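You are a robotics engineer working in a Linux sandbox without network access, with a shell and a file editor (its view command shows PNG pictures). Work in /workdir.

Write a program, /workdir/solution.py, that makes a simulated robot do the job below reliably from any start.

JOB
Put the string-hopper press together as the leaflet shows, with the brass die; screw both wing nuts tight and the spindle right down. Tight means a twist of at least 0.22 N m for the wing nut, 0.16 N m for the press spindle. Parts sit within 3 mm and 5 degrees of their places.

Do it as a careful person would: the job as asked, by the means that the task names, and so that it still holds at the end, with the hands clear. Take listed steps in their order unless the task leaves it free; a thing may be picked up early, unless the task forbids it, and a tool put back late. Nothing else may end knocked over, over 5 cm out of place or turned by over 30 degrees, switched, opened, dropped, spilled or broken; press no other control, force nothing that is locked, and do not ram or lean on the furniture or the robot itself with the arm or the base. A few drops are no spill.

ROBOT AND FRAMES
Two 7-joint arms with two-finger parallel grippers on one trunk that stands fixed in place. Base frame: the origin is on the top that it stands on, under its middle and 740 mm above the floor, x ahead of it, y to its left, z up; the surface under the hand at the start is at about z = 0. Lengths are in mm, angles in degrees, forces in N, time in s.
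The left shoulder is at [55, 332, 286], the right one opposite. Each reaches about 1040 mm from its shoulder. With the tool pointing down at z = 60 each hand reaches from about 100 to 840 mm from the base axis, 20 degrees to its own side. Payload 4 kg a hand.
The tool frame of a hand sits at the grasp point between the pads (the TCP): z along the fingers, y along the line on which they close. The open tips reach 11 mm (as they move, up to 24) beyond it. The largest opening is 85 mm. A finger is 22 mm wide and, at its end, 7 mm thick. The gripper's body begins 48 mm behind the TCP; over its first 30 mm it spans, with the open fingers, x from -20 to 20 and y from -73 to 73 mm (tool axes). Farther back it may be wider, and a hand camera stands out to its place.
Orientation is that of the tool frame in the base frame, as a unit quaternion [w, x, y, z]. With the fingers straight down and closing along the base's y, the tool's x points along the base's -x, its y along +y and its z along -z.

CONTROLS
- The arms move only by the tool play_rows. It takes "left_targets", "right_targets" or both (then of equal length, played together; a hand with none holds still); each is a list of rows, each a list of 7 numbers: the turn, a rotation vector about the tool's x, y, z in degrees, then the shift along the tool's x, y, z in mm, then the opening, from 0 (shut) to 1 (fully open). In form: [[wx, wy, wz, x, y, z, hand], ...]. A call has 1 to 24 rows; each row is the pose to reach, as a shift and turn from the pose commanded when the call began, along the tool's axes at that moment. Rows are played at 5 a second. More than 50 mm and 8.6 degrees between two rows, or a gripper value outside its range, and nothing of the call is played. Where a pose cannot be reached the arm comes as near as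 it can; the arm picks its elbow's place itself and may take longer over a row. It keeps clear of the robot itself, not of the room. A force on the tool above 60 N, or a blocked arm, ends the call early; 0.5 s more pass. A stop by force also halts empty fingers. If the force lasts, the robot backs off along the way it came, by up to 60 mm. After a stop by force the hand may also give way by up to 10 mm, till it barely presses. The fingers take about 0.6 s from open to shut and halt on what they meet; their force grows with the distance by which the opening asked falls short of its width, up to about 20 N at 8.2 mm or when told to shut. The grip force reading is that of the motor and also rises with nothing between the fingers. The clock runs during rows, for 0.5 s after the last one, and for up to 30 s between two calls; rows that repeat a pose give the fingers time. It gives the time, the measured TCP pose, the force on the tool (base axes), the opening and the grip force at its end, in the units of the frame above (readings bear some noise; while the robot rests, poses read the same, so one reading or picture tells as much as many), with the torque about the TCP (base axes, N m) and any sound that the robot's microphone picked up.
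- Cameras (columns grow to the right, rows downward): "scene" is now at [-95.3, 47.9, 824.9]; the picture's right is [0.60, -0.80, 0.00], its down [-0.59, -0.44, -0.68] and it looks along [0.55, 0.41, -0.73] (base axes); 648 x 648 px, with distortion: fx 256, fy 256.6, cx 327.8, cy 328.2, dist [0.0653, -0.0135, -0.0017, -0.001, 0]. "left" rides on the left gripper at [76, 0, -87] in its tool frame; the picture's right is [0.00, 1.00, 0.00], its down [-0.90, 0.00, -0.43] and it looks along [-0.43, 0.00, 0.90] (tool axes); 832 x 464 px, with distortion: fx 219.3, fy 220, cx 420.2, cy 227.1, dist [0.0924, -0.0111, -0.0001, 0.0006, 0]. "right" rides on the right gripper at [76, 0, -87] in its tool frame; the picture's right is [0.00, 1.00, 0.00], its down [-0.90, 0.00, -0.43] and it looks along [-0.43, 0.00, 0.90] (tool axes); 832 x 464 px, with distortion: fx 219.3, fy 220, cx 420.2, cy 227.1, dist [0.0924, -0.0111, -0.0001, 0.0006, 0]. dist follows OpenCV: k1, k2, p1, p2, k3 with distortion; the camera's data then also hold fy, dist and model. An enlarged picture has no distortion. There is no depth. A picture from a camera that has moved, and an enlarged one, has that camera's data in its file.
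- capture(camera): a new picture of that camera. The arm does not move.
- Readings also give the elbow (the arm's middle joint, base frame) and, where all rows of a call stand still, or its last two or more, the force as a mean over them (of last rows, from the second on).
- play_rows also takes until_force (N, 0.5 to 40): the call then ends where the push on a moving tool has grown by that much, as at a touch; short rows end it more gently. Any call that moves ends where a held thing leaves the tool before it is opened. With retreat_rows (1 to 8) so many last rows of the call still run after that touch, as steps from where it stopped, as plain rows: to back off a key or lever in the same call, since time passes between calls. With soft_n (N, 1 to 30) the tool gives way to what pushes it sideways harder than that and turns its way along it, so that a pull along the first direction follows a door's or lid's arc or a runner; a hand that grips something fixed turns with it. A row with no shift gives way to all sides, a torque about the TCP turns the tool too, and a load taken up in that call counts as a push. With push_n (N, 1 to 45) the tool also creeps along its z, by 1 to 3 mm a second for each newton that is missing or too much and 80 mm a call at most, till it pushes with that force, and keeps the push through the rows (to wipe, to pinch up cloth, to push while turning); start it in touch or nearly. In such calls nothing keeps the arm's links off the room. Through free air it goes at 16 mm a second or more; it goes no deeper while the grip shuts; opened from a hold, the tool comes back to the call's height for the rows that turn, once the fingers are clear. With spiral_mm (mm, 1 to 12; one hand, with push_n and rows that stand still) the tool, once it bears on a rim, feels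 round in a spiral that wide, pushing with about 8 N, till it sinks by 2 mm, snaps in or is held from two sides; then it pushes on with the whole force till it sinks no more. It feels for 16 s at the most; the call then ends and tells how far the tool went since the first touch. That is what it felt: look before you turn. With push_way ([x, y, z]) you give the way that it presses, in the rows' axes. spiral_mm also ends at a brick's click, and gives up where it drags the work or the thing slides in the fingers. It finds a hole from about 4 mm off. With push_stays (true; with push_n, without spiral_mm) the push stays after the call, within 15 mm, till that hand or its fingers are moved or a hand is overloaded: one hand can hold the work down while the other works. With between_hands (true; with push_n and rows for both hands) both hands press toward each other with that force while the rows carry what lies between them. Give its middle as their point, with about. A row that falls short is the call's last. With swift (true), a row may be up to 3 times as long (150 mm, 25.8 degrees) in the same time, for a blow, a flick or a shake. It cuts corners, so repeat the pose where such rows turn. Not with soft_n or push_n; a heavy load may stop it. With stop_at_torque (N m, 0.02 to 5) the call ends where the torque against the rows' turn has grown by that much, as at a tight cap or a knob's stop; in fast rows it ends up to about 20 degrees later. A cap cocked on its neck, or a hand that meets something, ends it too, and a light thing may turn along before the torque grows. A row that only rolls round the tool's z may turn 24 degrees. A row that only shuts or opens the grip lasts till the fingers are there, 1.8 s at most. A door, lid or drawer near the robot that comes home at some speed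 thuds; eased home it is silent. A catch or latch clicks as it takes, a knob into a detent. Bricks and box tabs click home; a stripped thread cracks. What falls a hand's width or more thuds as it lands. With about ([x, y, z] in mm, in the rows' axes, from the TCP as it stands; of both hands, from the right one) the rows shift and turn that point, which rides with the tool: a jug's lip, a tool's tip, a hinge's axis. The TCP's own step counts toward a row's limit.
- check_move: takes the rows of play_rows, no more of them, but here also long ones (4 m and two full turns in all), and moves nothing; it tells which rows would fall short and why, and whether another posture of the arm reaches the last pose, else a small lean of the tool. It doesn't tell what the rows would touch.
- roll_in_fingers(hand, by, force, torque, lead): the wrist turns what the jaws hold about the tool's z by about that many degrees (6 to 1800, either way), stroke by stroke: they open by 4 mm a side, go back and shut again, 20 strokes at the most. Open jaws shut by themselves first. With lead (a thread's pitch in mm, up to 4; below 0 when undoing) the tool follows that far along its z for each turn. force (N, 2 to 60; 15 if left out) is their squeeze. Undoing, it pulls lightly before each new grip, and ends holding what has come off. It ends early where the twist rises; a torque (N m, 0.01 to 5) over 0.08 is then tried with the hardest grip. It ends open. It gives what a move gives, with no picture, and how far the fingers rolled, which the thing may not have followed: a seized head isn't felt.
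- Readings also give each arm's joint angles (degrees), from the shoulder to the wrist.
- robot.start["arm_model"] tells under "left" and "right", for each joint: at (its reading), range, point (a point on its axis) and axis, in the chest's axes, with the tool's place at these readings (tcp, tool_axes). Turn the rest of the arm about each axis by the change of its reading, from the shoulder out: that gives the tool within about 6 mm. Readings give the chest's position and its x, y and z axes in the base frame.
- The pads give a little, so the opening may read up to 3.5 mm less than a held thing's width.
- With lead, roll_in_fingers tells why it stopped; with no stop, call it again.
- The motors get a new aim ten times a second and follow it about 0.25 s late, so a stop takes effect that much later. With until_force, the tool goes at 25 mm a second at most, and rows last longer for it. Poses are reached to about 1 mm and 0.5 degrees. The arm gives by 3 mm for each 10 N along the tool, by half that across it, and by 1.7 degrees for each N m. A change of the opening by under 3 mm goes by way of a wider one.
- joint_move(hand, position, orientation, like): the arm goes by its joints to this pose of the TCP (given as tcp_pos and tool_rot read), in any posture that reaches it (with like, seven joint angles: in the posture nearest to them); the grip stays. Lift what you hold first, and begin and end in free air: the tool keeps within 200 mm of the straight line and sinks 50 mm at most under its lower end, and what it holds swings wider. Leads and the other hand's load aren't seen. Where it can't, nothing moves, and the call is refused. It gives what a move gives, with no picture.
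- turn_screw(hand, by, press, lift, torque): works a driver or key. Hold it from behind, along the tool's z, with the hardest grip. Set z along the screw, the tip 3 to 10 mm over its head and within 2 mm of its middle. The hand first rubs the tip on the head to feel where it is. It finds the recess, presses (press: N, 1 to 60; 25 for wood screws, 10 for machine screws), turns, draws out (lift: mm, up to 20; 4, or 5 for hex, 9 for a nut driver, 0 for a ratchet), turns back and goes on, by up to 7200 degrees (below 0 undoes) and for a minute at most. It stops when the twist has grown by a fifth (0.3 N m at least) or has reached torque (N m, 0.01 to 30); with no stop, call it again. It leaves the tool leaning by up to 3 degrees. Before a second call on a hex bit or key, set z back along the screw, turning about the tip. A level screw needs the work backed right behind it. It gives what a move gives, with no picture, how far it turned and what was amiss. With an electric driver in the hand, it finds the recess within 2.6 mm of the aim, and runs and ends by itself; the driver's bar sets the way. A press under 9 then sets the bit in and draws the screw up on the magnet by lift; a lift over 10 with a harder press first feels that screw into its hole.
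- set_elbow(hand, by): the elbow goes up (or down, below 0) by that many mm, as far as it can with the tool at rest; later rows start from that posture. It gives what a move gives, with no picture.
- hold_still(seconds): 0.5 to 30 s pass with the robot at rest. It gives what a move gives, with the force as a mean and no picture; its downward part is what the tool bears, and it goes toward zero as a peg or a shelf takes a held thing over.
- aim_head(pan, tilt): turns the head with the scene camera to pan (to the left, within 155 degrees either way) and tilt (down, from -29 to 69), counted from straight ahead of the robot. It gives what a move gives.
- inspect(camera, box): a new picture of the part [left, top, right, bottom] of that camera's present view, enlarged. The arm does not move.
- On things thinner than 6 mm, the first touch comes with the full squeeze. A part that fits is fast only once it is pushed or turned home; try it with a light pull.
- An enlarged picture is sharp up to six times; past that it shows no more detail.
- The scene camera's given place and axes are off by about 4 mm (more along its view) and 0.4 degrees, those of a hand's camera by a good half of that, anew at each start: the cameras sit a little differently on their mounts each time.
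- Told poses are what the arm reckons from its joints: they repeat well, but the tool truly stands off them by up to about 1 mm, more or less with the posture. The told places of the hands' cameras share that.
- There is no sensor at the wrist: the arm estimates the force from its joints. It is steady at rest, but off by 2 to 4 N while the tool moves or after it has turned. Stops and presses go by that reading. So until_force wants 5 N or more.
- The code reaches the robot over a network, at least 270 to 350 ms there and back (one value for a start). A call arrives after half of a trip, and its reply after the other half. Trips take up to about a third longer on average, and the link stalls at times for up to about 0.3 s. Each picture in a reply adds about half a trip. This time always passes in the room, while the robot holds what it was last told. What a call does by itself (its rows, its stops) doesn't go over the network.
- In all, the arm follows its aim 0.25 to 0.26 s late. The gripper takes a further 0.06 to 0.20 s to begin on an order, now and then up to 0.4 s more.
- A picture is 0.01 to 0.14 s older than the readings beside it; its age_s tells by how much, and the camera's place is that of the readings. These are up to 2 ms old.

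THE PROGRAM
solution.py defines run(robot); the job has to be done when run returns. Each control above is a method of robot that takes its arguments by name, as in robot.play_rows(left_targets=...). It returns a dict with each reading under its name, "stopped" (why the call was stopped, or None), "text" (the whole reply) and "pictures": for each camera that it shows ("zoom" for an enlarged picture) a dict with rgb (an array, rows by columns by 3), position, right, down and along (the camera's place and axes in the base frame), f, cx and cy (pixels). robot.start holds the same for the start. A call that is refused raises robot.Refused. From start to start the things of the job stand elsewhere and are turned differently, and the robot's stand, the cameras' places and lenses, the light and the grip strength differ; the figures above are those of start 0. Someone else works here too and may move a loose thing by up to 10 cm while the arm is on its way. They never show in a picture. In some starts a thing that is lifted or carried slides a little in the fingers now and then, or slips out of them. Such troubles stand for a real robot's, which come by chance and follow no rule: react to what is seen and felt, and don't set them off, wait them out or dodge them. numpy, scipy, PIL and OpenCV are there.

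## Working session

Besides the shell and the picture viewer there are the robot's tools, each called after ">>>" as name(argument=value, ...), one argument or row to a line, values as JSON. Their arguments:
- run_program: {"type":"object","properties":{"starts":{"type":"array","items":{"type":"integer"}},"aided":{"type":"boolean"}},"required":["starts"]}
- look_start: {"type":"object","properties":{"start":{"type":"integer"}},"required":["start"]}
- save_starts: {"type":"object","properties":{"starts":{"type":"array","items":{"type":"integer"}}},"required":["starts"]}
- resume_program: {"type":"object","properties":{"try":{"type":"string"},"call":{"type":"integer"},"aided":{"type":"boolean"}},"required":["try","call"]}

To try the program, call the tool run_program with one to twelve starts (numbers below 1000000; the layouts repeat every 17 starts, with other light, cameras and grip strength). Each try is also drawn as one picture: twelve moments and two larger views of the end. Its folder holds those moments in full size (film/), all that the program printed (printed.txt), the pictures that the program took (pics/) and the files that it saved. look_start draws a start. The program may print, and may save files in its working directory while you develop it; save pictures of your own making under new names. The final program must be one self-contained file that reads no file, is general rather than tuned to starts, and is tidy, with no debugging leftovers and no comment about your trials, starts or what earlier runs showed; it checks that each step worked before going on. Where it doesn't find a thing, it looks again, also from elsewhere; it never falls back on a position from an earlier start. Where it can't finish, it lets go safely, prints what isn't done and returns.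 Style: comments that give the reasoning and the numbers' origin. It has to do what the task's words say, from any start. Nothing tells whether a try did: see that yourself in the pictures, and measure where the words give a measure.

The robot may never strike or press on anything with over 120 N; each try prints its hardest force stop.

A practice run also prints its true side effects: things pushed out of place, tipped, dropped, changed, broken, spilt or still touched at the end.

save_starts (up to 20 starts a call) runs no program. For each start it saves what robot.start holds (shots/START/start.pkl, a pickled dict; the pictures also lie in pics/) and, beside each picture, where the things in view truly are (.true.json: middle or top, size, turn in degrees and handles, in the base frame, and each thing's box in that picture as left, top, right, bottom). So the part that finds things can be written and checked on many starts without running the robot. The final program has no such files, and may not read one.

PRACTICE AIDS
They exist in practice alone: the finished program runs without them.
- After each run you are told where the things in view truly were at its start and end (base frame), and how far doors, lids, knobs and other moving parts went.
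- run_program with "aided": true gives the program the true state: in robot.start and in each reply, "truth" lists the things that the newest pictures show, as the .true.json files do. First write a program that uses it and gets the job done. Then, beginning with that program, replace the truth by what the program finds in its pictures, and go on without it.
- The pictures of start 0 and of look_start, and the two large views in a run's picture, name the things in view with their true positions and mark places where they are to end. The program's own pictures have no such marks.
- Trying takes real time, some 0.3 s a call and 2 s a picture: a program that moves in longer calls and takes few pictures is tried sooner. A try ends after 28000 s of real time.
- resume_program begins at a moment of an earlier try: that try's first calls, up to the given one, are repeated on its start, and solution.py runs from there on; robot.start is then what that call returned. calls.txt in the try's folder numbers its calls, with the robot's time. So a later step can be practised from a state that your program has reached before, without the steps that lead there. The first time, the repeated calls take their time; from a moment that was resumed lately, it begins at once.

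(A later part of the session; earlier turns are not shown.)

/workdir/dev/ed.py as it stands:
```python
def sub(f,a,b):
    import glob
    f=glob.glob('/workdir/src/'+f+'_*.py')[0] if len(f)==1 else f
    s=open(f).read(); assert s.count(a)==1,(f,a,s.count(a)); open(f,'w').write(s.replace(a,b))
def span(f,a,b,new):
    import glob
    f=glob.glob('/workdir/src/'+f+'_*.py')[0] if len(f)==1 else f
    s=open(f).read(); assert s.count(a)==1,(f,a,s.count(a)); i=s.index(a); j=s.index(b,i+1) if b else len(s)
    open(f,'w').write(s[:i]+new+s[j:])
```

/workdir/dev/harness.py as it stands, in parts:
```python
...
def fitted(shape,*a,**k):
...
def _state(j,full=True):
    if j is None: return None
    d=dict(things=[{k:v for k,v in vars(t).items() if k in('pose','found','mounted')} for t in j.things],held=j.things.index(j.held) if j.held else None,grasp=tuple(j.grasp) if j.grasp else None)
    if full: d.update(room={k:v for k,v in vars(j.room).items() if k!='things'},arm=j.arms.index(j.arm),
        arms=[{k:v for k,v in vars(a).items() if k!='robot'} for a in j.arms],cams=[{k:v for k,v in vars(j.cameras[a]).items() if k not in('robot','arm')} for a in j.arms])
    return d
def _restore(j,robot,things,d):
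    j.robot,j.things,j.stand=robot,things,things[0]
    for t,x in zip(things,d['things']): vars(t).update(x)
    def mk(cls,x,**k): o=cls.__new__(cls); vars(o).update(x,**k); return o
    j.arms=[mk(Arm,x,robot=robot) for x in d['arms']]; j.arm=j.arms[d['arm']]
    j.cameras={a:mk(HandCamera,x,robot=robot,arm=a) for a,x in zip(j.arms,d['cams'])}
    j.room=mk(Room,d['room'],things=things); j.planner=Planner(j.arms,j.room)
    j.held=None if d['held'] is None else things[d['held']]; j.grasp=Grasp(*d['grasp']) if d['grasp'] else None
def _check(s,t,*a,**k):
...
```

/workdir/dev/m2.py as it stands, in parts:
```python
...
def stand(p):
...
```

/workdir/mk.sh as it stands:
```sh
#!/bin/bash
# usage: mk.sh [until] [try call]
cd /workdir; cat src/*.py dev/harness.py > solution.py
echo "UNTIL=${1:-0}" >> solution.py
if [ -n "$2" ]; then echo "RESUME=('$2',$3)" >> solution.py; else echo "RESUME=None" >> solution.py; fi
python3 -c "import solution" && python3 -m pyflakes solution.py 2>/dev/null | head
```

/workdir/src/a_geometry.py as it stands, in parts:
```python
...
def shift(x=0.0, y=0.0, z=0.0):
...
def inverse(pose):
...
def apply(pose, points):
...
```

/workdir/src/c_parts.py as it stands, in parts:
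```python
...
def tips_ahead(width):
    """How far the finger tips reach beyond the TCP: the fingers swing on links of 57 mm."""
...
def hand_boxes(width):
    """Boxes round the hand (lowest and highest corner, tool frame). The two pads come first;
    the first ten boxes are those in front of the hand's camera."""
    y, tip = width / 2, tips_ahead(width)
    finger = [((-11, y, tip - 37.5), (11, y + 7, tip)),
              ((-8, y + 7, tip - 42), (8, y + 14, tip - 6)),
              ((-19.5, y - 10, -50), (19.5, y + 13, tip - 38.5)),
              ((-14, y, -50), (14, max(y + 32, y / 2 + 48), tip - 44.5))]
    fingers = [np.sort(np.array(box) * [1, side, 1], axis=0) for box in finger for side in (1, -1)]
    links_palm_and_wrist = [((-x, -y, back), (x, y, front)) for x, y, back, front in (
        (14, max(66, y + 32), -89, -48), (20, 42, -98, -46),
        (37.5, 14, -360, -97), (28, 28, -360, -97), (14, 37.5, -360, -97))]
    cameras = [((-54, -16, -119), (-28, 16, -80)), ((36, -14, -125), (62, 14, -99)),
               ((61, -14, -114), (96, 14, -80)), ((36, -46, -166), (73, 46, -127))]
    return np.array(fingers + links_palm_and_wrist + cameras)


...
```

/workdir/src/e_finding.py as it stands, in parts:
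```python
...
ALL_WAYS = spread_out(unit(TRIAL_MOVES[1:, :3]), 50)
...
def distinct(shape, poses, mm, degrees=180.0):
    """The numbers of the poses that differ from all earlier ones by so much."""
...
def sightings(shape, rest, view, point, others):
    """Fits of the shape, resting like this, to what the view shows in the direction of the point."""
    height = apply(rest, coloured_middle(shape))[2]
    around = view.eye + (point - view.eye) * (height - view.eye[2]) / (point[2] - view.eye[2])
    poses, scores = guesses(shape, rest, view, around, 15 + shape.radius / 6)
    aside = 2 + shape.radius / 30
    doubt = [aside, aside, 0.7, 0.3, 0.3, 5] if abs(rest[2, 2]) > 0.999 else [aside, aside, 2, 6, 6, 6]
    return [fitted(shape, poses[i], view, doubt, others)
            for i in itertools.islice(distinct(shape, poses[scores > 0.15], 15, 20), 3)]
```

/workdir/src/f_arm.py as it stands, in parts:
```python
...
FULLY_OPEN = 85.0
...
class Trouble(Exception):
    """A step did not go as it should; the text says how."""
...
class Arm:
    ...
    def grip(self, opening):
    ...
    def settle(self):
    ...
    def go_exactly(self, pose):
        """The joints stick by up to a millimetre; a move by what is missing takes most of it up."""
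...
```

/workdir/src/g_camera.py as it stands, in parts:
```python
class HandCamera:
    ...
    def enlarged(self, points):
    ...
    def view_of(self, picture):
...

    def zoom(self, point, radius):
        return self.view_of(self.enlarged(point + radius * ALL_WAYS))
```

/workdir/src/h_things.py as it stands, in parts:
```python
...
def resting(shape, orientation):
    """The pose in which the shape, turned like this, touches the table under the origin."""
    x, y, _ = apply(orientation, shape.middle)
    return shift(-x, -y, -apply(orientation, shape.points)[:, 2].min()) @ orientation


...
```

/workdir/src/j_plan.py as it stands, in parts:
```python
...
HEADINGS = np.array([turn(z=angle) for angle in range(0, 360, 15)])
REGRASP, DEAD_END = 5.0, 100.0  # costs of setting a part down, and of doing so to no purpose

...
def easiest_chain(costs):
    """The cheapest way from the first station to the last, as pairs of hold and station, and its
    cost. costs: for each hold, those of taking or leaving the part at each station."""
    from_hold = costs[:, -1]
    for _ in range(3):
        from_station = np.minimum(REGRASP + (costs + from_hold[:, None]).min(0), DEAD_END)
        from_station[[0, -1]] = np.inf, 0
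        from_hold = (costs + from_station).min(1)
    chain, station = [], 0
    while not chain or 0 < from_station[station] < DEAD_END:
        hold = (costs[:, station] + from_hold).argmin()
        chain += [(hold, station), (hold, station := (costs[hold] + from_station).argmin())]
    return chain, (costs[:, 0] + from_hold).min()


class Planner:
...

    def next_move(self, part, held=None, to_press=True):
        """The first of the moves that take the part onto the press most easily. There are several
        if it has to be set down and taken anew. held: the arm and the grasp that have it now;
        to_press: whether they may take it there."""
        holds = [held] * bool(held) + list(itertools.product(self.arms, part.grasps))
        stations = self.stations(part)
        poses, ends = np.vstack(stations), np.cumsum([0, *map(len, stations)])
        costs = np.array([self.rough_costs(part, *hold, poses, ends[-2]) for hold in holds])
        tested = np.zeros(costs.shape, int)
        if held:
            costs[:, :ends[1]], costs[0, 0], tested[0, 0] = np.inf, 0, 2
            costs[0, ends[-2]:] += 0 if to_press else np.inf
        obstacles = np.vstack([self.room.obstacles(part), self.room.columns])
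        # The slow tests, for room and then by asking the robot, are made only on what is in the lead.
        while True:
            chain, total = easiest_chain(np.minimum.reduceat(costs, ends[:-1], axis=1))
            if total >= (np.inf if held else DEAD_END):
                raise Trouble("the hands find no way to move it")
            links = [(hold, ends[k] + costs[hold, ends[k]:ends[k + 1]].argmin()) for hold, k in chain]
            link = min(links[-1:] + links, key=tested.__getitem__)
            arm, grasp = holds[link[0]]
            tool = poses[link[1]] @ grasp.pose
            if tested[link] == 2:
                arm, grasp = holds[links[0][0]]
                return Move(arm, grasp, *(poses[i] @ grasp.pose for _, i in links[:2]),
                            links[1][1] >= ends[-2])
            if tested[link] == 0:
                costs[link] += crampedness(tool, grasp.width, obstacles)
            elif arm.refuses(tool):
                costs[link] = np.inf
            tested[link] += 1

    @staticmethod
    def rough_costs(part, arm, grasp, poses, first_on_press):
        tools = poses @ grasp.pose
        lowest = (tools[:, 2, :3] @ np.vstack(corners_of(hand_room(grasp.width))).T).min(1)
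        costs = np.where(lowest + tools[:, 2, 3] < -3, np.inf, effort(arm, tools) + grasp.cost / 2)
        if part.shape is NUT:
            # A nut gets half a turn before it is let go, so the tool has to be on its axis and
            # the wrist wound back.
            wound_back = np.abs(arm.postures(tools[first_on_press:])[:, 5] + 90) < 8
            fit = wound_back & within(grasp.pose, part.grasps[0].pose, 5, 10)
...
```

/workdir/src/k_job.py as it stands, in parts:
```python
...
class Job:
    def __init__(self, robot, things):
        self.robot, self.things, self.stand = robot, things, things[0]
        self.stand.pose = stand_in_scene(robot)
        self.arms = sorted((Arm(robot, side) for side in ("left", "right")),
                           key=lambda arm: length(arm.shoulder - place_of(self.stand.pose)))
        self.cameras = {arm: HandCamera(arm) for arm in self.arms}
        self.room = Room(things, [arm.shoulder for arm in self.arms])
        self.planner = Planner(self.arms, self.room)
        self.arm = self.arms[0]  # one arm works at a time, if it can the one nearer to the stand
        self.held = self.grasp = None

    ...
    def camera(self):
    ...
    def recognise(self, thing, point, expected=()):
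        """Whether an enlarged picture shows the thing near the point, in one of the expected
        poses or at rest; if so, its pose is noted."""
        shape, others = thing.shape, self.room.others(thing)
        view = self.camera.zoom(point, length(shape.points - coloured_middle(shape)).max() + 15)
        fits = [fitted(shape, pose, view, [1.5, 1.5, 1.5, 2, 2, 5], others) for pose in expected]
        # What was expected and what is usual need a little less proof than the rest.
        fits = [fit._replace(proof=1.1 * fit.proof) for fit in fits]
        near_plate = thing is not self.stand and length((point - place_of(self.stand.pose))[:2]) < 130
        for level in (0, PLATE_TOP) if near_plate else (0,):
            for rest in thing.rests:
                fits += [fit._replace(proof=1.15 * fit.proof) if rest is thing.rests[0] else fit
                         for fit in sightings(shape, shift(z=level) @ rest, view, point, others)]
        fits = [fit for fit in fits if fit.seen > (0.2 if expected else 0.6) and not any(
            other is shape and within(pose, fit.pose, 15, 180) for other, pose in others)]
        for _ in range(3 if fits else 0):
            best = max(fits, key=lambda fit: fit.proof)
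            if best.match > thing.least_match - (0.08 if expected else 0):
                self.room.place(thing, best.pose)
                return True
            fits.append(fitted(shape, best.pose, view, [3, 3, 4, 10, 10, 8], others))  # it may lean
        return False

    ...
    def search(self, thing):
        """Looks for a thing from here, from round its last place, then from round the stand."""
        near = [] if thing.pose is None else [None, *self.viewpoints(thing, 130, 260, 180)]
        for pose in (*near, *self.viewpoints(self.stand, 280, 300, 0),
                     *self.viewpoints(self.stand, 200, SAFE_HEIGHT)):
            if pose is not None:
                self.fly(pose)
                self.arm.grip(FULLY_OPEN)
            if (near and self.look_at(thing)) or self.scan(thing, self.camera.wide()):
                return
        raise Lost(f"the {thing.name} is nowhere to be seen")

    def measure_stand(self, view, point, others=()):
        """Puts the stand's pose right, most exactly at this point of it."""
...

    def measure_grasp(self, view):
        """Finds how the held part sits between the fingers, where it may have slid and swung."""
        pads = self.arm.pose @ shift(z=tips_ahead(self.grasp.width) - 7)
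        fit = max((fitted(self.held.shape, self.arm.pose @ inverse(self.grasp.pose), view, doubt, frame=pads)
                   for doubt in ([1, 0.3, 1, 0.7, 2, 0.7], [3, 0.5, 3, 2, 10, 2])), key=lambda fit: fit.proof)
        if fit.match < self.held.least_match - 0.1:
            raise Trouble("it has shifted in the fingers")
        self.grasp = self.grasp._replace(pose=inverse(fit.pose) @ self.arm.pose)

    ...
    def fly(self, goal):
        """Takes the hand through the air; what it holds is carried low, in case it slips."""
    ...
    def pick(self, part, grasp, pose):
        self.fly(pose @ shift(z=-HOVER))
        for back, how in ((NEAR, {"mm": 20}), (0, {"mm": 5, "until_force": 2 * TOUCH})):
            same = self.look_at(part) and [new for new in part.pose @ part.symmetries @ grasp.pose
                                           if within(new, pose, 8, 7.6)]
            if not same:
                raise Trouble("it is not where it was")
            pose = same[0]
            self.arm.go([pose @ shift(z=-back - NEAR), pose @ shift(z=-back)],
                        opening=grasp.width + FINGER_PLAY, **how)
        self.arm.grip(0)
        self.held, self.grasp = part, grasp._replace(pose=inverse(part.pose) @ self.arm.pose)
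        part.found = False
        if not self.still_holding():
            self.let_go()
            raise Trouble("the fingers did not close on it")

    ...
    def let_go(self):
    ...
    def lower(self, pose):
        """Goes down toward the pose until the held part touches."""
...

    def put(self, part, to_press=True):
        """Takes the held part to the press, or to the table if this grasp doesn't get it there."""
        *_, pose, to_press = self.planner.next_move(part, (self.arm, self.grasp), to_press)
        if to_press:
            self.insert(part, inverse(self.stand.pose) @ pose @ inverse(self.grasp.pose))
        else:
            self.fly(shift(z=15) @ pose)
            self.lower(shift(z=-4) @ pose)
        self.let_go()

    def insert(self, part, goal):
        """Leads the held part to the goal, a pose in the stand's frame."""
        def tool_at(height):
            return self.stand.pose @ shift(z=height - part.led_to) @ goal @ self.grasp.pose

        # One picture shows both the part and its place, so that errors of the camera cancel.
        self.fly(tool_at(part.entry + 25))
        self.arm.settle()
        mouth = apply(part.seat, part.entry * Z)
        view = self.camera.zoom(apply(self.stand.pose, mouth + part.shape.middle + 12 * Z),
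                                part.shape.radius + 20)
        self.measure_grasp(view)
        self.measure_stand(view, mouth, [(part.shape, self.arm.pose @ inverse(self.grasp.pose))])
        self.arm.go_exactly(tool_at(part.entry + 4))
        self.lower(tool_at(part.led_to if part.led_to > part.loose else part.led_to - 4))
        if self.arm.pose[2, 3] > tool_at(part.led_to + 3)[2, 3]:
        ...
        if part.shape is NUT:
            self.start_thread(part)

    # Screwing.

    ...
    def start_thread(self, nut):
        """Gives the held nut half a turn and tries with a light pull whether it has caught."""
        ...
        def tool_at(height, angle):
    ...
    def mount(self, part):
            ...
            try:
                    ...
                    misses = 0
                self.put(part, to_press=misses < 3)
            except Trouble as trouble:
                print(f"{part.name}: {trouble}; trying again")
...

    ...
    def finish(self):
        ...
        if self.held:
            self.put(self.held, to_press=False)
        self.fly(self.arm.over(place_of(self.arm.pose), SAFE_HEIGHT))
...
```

View /workdir/pics/m.png

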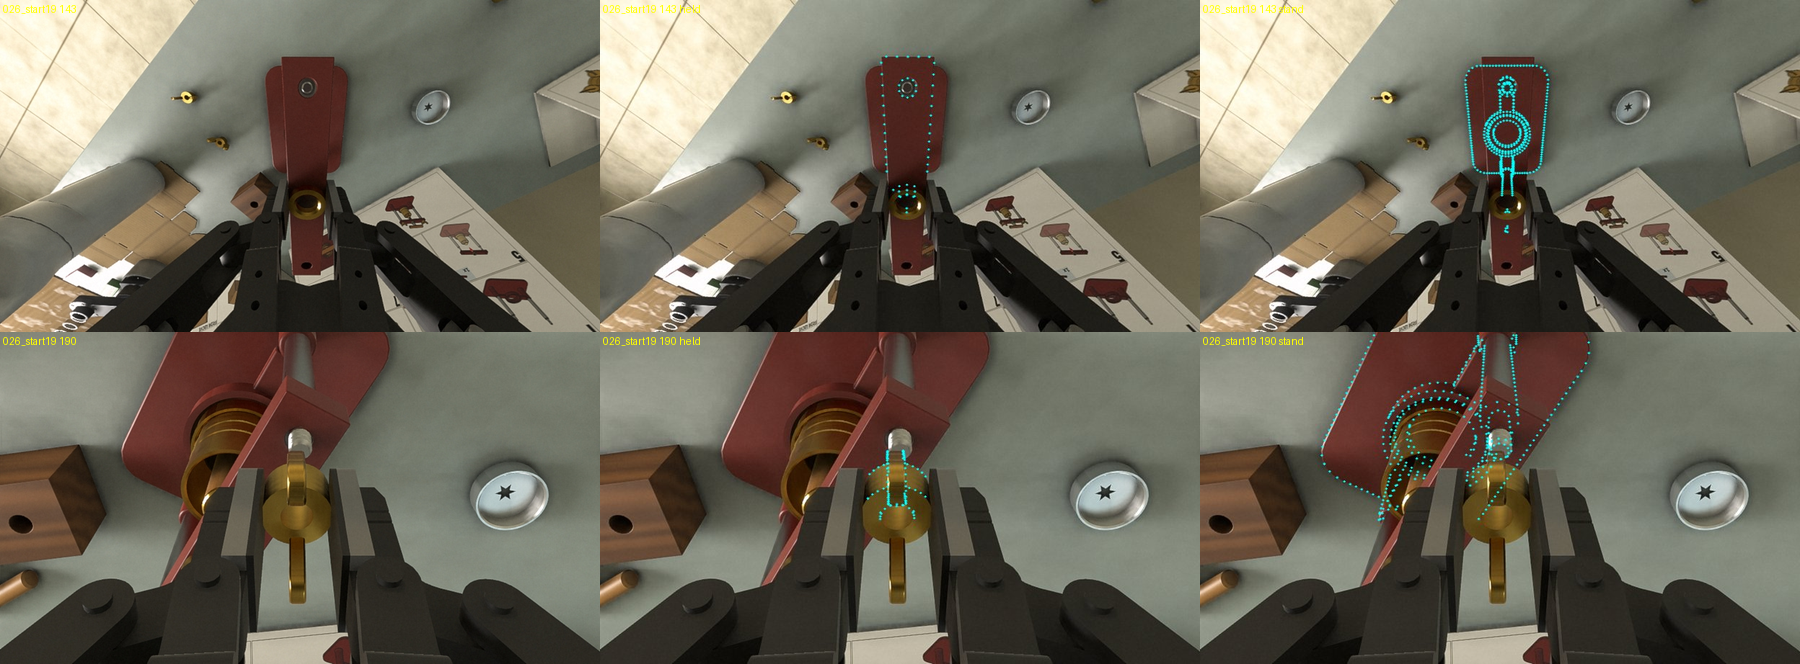

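```bash
cd /workdir && python3 - <<'EOF'
exec(open('dev/ed.py').read())
sub('c','((-19.5, y - 10, -50)','((-19.5, min(y, y / 2 + 4), -50)')
# sightings: only poses that touch what they rest on
span('e','    return [fitted(shape, poses[i], view, doubt, others)',None,'''    fits = [fitted(shape, poses[i], view, doubt, others)
            for i in itertools.islice(distinct(shape, poses[scores > 0.15], 15, 20), 3)]
    # A fit to a like thing of another size ends in the air or in the table.
    return [fit for fit in fits if abs(shape.foot(fit.pose) - shape.foot(rest)) < 5]


''')
sub('b','''    @staticmethod
    def gathered''','''    def foot(self, pose):
        return apply(pose, self.points)[:, 2].min()

    @staticmethod
    def gathered''')
sub('h','-apply(orientation, shape.points)[:, 2].min())','-shape.foot(orientation))')
# planner: no dead ends
sub('j','REGRASP, DEAD_END = 5.0, 100.0  # costs of setting a part down, and of doing so to no purpose','REGRASP = 5.0  # the cost of setting a part down to take it anew')
sub('j','np.minimum(REGRASP + (costs + from_hold[:, None]).min(0), DEAD_END)','REGRASP + (costs + from_hold[:, None]).min(0)')
sub('j','0 < from_station[station] < DEAD_END','0 < from_station[station] < np.inf')
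sub('j','held=None, to_press=True):','held=None):')
sub('j','''have it now;
        to_press: whether they may take it there."""''','''have it now."""''')
sub('j','''            costs[0, ends[-2]:] += 0 if to_press else np.inf
''','')
sub('j','if total >= (np.inf if held else DEAD_END):','if total == np.inf:')
span('k','    def measure_grasp(','        self.grasp = self.grasp._replace(pose=inverse(fit','''    def measure_grasp(self):
        """Finds how the held part sits between the fingers, where it may have slid and swung."""
        shape, pose = self.held.shape, self.arm.pose @ inverse(self.grasp.pose)
        view = self.camera.close_up(apply(pose, shape.points), 5)
        pads = self.arm.pose @ shift(z=tips_ahead(self.grasp.width) - 7)
        stayed, slid = (fitted(shape, pose, view, doubt, frame=pads)
                        for doubt in ([0.4, 0.3, 0.4, 0.7, 1, 0.7], [3, 0.5, 3, 2, 10, 2]))
        fit = slid if slid.match > stayed.match + 0.05 else stayed
        if fit.match < self.held.least_match - 0.1:
            raise Trouble("it has shifted in the fingers")
''')
sub('g','''    def zoom(self, point, radius):
        return self.view_of(self.enlarged(point + radius * ALL_WAYS))
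''','''    def close_up(self, points, margin):
        """An enlarged view of the points and of so many mm round them."""
        around = np.reshape(points, (-1, 1, 3)) + margin * ALL_WAYS[:20]
        return self.view_of(self.enlarged(np.vstack(around)))
''')
s=open('src/k_job.py').read().replace('camera.zoom(','camera.close_up('); open('src/k_job.py','w').write(s)
span('k','    def put(','    def insert(','''    def put(self, part):
        """Takes the held part to the press, or to the table if this grasp doesn't get it there."""
        move = self.planner.next_move(part, (self.arm, self.grasp))
        if move.to_press:
            self.insert(part, inverse(self.stand.pose) @ move.goal @ inverse(self.grasp.pose))
        else:
            self.set_down(move.goal)

    def set_down(self, pose):
        self.fly(shift(z=20) @ pose)
        self.lower(shift(z=-6) @ pose)
        self.let_go()

''')
span('k','        # One picture shows both','        self.arm.go_exactly(','''        # The part and its place are seen from the same pose, so that errors of the camera cancel.
        self.fly(tool_at(part.entry + 25))
        self.arm.settle()
        self.measure_grasp()
        mouth = apply(part.seat, part.entry * Z)
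        view = self.camera.close_up(apply(self.stand.pose, mouth), part.shape.radius + 20)
        self.measure_stand(view, mouth, [(part.shape, self.arm.pose @ inverse(self.grasp.pose))])
''')
sub('k','''            self.start_thread(part)
''','''            self.start_thread(part)
        self.let_go()
''')
sub('k','''                self.put(part, to_press=misses < 3)
''','''                if misses < 3:
                    self.put(part)
                else:
                    self.set_down(self.picked_at)
''')
sub('k','self.put(self.held, to_press=False)','self.set_down(self.picked_at)')
sub('k','self.held = self.grasp = None','self.held = self.grasp = self.picked_at = None')
sub('k','''        part.found = False
        if not self.still''','''        part.found, self.picked_at = False, pose
        if not self.still''')
sub('k','''                self.arm.grip(FULLY_OPEN)
            if (near''','''                self.arm.grip(0 if self.held else FULLY_OPEN)
            if (near''')
sub('dev/harness.py',"j.held=None if","j.picked_at=d.get('picked_at'); j.held=None if")
sub('dev/harness.py',"if full: d.update(","if full: d.update(picked_at=j.picked_at,")
EOF
./mk.sh 0 026_start19 185; sed -n '184,187p' runs/026_start19/calls.txt
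```

```text
184 276.9 s play_rows
185 278.3 s play_rows
186 278.8 s check_move
187 279.2 s check_move
```

>>> resume_program(
  try="026_start19",
  call=185,
  aided=true,
)

```text
start 19: the program ran to its end; ended at 1189 s after 466 calls; force stops 0; side effects: none; picture: runs/027_start19/film.png
truly, at the start (base frame, mm): press stand middle [407.0, 489.0, 97.0], turned -83.0 degrees; brass die middle [438.0, 776.0, 8.0], turned 157.0 degrees; press barrel middle [509.0, 703.0, 28.0], turned 13.0 degrees; wooden piston middle [538.0, 612.0, 36.0], turned -102.0 degrees; press bridge middle [498.0, 356.0, 11.0], turned 47.0 degrees; wing nut middle [192.0, 515.0, 12.0], turned 9.0 degrees; wing nut middle [241.0, 436.0, 12.0], turned 157.0 degrees; press spindle middle [295.0, 198.0, 13.0], turned 69.0 degrees; leaflet middle [252.0, -122.0, 133.0], turned -136.0 degrees; spindle holder middle [318.0, 325.0, 26.0], turned -135.0 degrees; brown mailer tuck flap middle [166.0, 4.0, 2.0], turned to -0.0 degrees (shut 90.0, open 0.0); brown mailer left lid wing middle [184.0, 137.0, 2.0], turned to 0.0 degrees (shut 90.0, open 0.0); leaflet middle [615.0, 216.0, 133.0], turned -136.0 degrees; star die middle [626.0, 548.0, 8.0], turned 45.0 degrees; brown mailer lid middle [108.0, 62.0, 2.0], turned to -0.0 degrees (shut 90.0, open 0.0); brown mailer left back ear middle [129.0, 206.0, 2.0], turned to 0.0 degrees (shut 90.0, open 0.0)
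truly, at the end (base frame, mm): press stand middle [406.0, 489.0, 97.0], turned -83.0 degrees; brass die middle [406.0, 489.0, 74.0], turned -166.0 degrees; press barrel middle [406.0, 489.0, 97.0], turned 49.0 degrees; wooden piston middle [406.0, 489.0, 105.0], turned -65.0 degrees; press bridge middle [406.0, 489.0, 180.0], turned 97.0 degrees; wing nut middle [415.0, 417.0, 197.0], turned 51.0 degrees; wing nut middle [398.0, 560.0, 197.0], turned -107.0 degrees; press spindle middle [406.0, 489.0, 199.0], turned 53.0 degrees; brown mailer left back ear middle [129.0, 206.0, 2.0], turned to 0.0 degrees (shut 90.0, open 0.0); brown mailer left lid wing middle [184.0, 137.0, 2.0], turned to 0.0 degrees (shut 90.0, open 0.0); spindle holder middle [318.0, 325.0, 26.0], turned -135.0 degrees; brown mailer left wall top middle [99.0, 297.0, 2.0], turned to 0.0 degrees (shut 90.0, open 0.0); brown mailer left inner wall middle [123.0, 321.0, 2.0], turned to 0.0 degrees (shut 90.0, open 0.0); brown mailer left outer wall middle [75.0, 273.0, 2.0], turned to -0.0 degrees (shut 90.0, open 0.0); brown mailer back wall middle [48.0, 122.0, 2.0], turned to -0.0 degrees (shut 90.0, open 0.0); brown mailer lid middle [108.0, 62.0, 2.0], turned to -0.0 degrees (shut 90.0, open 0.0)
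truly, parts that move: brown mailer tuck flap turns from 90 (shut) to 0 (open) degrees: -0 at the start, -0 to -0 on the way, -0 at the end; brown mailer left lid wing turns from 90 (shut) to 0 (open) degrees: 0 at the start, 0 to 0 on the way, 0 at the end; brown mailer lid turns from 90 (shut) to 0 (open) degrees: -0 at the start, -0 to -0 on the way, -0 at the end; brown mailer left back ear turns from 90 (shut) to 0 (open) degrees: 0 at the start, 0 to 0 on the way, 0 at the end; brown mailer left inner wall turns from 90 (shut) to 0 (open) degrees: 0 at the start, 0 to 0 on the way, 0 at the end; brown mailer left wall top turns from 90 (shut) to 0 (open) degrees: 0 at the start, 0 to 0 on the way, 0 at the end; brown mailer left front ear turns from 90 (shut) to 0 (open) degrees: -0 at the start, -0 to -0 on the way, -0 at the end; brown mailer left outer wall turns from 90 (shut) to 0 (open) degrees: -0 at the start, -0 to -0 on the way, -0 at the end
[304] wing nut: it does not get tight | [528] spindle: it met something on its way in | [536] spindle: the stand is not where it was | [553] spindle: the stand is not where it was | [615] spindle: it is not where it was | [631] spindle: it is not where it was | [633] spindle: the hands find no way to move it | [635] spindle: the hands find no way to move it | [637] spindle: the hands find no way to move it | [639] spindle: the hands find no way to move it | [641] spindle: the hands find no way to move it | [643] spindle: the hands find no way to move it | [645] spindle: the hands find no way to move it | [647] spindle: the hands find no way to move it | [649] Stopped: the spindle would not go into its place | [651] Not done: spindle cpu 53 mem 161
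```

```bash
cd /workdir; cat > lg.sh <<'EOF'
#!/bin/bash
# lg.sh run from to [all]
awk -v a=$2 -v b=$3 '$1>=a && $1<=b' /workdir/runs/$1/log.txt | { if [ -z "$4" ]; then grep -v ' \. \(play\|hold\)'; else cat; fi; } | grep -v 'measure_grasp None\|let_go $' | sed 's/  */ /g; s/\[ /[/g; s/ \]/]/g; s/ best .* m0/ m0/' | cut -c1-230
EOF
chmod +x lg.sh; ./lg.sh 027_start19 186 212 1; ./lg.sh 027_start19 213 400 | grep 'stroke\|twist' | cut -c1-70 | paste - - | sed 's/np.float64//g; s/[0-9]\{8,\}//g' | head -24
```

```text
 186 0.0 next_move -> left w19 c0.0 [366. 668.7 26.8] h13.9 l179.6 => [397.4 560. 217.8] h126.6 l179.7 True
 186 0.0 insert wing nut
 188 285.0 . play [397. 559.8 244.2] F [0.7 -1.2 1.5] T [0.18 0.07 -0.11] w 18.6 q [-6 19 38 99 -13 66 -78]
 189 286.3 . hold [397.3 559.5 244.1] F [0.6 -1.1 1.8] T [0.18 0.06 -0.12] w 18.6 q [-6 19 38 99 -13 66 -78]
 190 286.3 measure_grasp -> moved [0.1 -0.1 0.] [-0.1 0.1 1.1] [397.3 559.5 217.3] h127.6 l0.2 m0.78 s0.83 p94 n2 | true [398. 559. 230.] y-53.0 t0 err [-0.7 0.5 -0.4]
 191 286.3 measure_stand -> [406.3 487.7 -1.] h96.8 l0.1 m0.72 s0.40 p433 n1 | true [407. 489. 97.] y-83.0 t0 err [-0.5 -1.1 -1.]
 192 289.2 . play [397.8 559.5 223.4] F [1.2 -0.7 2.] T [0.1 0.25 -0.07] w 18.6 q [-7 20 37 102 -14 62 -77]
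 193 290.7 . play [397.7 560.5 219.3] F [-0.6 0.4 0.] T [-0.04 -0.18 0.02] w 18.6 q [-8 21 37 102 -14 62 -76] stopped in row 4 (left hand): the force on the tool changed by as much as was asked; the commanded pose now li
 193 290.7 start_thread wing nut
 194 296.5 . play [398.2 560. 218.4] F [-0.8 6.3 -1.7] T [-0.21 0.09 0.11] w 18.6 q [-35 19 -2 101 1 60 87]
 194 296.5 stroke -> (np.float64(180.25612918864022), None)
 195 298.1 . play [398.2 560. 218.4] F [-0.3 3.4 -0.9] T [0.09 0.04 -0.03] w 18.6 q [-35 19 -2 101 2 60 87] stopped in row 4 (left hand): the force on the tool changed by as much as was asked; the commanded pose now li
 196 299.3 . play [398.7 557.7 218.8] F [0.2 -0.4 0.] T [0.02 0.07 -0.03] w 32.7 q [-35 19 -2 101 2 60 87]
 197 300.7 . play [399.2 556.9 264.4] F [0.3 -0.5 -3.2] T [0.03 0.12 -0.1] w 32.7 q [-35 16 -2 96 1 68 87]
 197 300.7 search wing nut
 198 302.0 . hold [399.1 557. 264.] F [0. -0.6 -2.8] T [0.06 0.1 -0.07] w 32.7 q [-35 16 -2 96 1 68 87]
 199 302.0 recognise -> wing nut True [397.7 560.3 191.9] h-53.4 l0.4 m0.79 s1.00 p120 n42 | true [398. 560. 204.] y127.0 t0 err [-0.3 0.2 0.2]
 199 302.0 screw_down wing nut checkpoint 199
 199 302.0 screw_down wing nut
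 199 302.0 change_to left
 201 306.4 . play [397.9 559.5 262.6] F [0. -0.7 -1.5] T [0.07 -0.02 -0.01] w 32.7 q [-36 16 -2 96 0 68 90]
 202 307.6 . play [397.9 559.5 262.7] F [0. -0.9 -1.9] T [0.1 0. -0.02] w 54.0 q [-36 16 -2 96 0 68 90]
 203 309.0 . hold [397.9 559.5 262.7] F [-0.2 -0.9 -1.8] T [0.11 -0.02 -0.02] w 54.0 q [-36 16 -2 96 0 68 90]
 204 309.0 measure_stand -> [406.4 489.4 -1.7] h96.8 l0.2 m0.73 s0.36 p468 n1 | true [407. 489. 97.] y-83.0 t0 err [-0.9 0.2 -1.7]
 205 310.9 . hold [397.9 559.5 262.7] F [-0.2 -1. -1.8] T [0.09 -0.03 -0.01] w 54.0 q [-36 16 -2 96 0 68 90]
 206 310.9 recognise -> wing nut True [397.6 560.4 191.7] h-52.3 l0.4 m0.81 s1.00 p117 n42 | true [398. 560. 204.] y127.0 t0 err [-0.3 0.4 0.]
 207 318.2 . play [397. 560.8 217.8] F [-0.8 -1.2 -0.1] T [0.19 -0.08 -0.12] w 54.0 q [-10 20 33 102 -13 62 -80]
 208 320.1 . play [397.1 560.8 218.2] F [-0.6 -1.1 0.2] T [0.21 -0.06 -0.12] w 18.6 q [-10 20 33 102 -13 61 -80]
 209 327.5 . play [398.2 559.3 217.5] F [3. -3.5 -1.2] T [0.08 -0.01 -0.02] w 18.6 q [-38 19 -5 101 2 60 88]
 209 327.5 stroke -> (np.float64(183.58828912919148), None)
 210 328.9 . play [397.5 560.3 217.7] F [1.3 -1.4 -1.2] T [0.14 0.22 0.] w 54.0 q [-38 19 -5 101 2 60 88]
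 210 328.9 twist_on_opening -> 0.0
 211 333.7 . play [397.4 560.2 217.6] F [-1.3 -0.3 -0.3] T [0.06 -0.11 0.02] w 54.0 q [-13 20 29 102 -11 61 -79]
 212 335.1 . play [397.6 560.3 217.8] F [-0.7 0.4 -0.6] T [0.04 -0.15 0.05] w 18.6 q [-13 20 29 102 -11 61 -79]
 213 341.7 stroke -> ((179.), None)	 214 343.1 twist_on_opening -> 0.0
 217 356.4 stroke -> ((179.), None)	 218 357.6 twist_on_opening -> 0.0
 221 370.9 stroke -> ((180.), None)	 222 372.3 twist_on_opening -> 0.0
 225 384.1 stroke -> ((180.), None)	 226 385.6 twist_on_opening -> 0.0
 229 398.0 stroke -> ((179.), None)	 230 399.8 twist_on_opening -> 0.0
 233 416.3 stroke -> ((180.), None)	 234 417.8 twist_on_opening -> 0.0
 237 431.9 stroke -> ((180.), None)	 238 433.3 twist_on_opening -> 0.0
 241 445.2 stroke -> ((180.), None)	 242 446.6 twist_on_opening -> 0.0
 245 458.6 stroke -> ((179.), None)	 246 460.0 twist_on_opening -> 0.0
 249 471.7 stroke -> ((180.), None)	 250 473.1 twist_on_opening -> 0.0
 253 481.6 stroke -> ((43.), 'stopped in row 7	 256 485.9 twist_on_opening -> 0.26
 259 490.9 stroke -> ((8.), 'stopped in row 3	 262 494.9 twist_on_opening -> 0.
 265 499.7 stroke -> ((5.), 'stopped in row 3	 268 503.7 twist_on_opening -> 0.27
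 271 508.4 stroke -> ((5.), 'stopped in row 3	 274 512.5 twist_on_opening -> 0.
 277 517.3 stroke -> ((5.), 'stopped in row 3	 280 521.2 twist_on_opening -> 0.
 283 526.0 stroke -> ((4.), 'stopped in row 2	 286 530.2 twist_on_opening -> 0.24
 289 535.0 stroke -> ((1.), 'stopped in row 2 	 292 539.0 twist_on_opening -> 0.12
 295 543.6 stroke -> ((1.), 'stopped in row 2 	 298 547.6 twist_on_opening -> 0.06
 301 552.5 stroke -> ((3.), 'stopped in row 2	 304 556.6 twist_on_opening -> 0.35
 316 578.6 stroke -> ((31.), 'stopped in row 	 319 582.7 twist_on_opening -> 0.
 322 587.3 stroke -> ((2.), 'stopped in row 	 325 591.2 twist_on_opening -> 0.22
 328 595.8 stroke -> ((0.), 'stopped in row 	 331 599.9 twist_on_opening -> 0.
 334 604.7 stroke -> ((0.), 'stopped in row	 337 609.0 twist_on_opening -> 0.
 340 613.8 stroke -> ((1.), 'stopped in row 	 343 617.8 twist_on_opening -> 0.49
```

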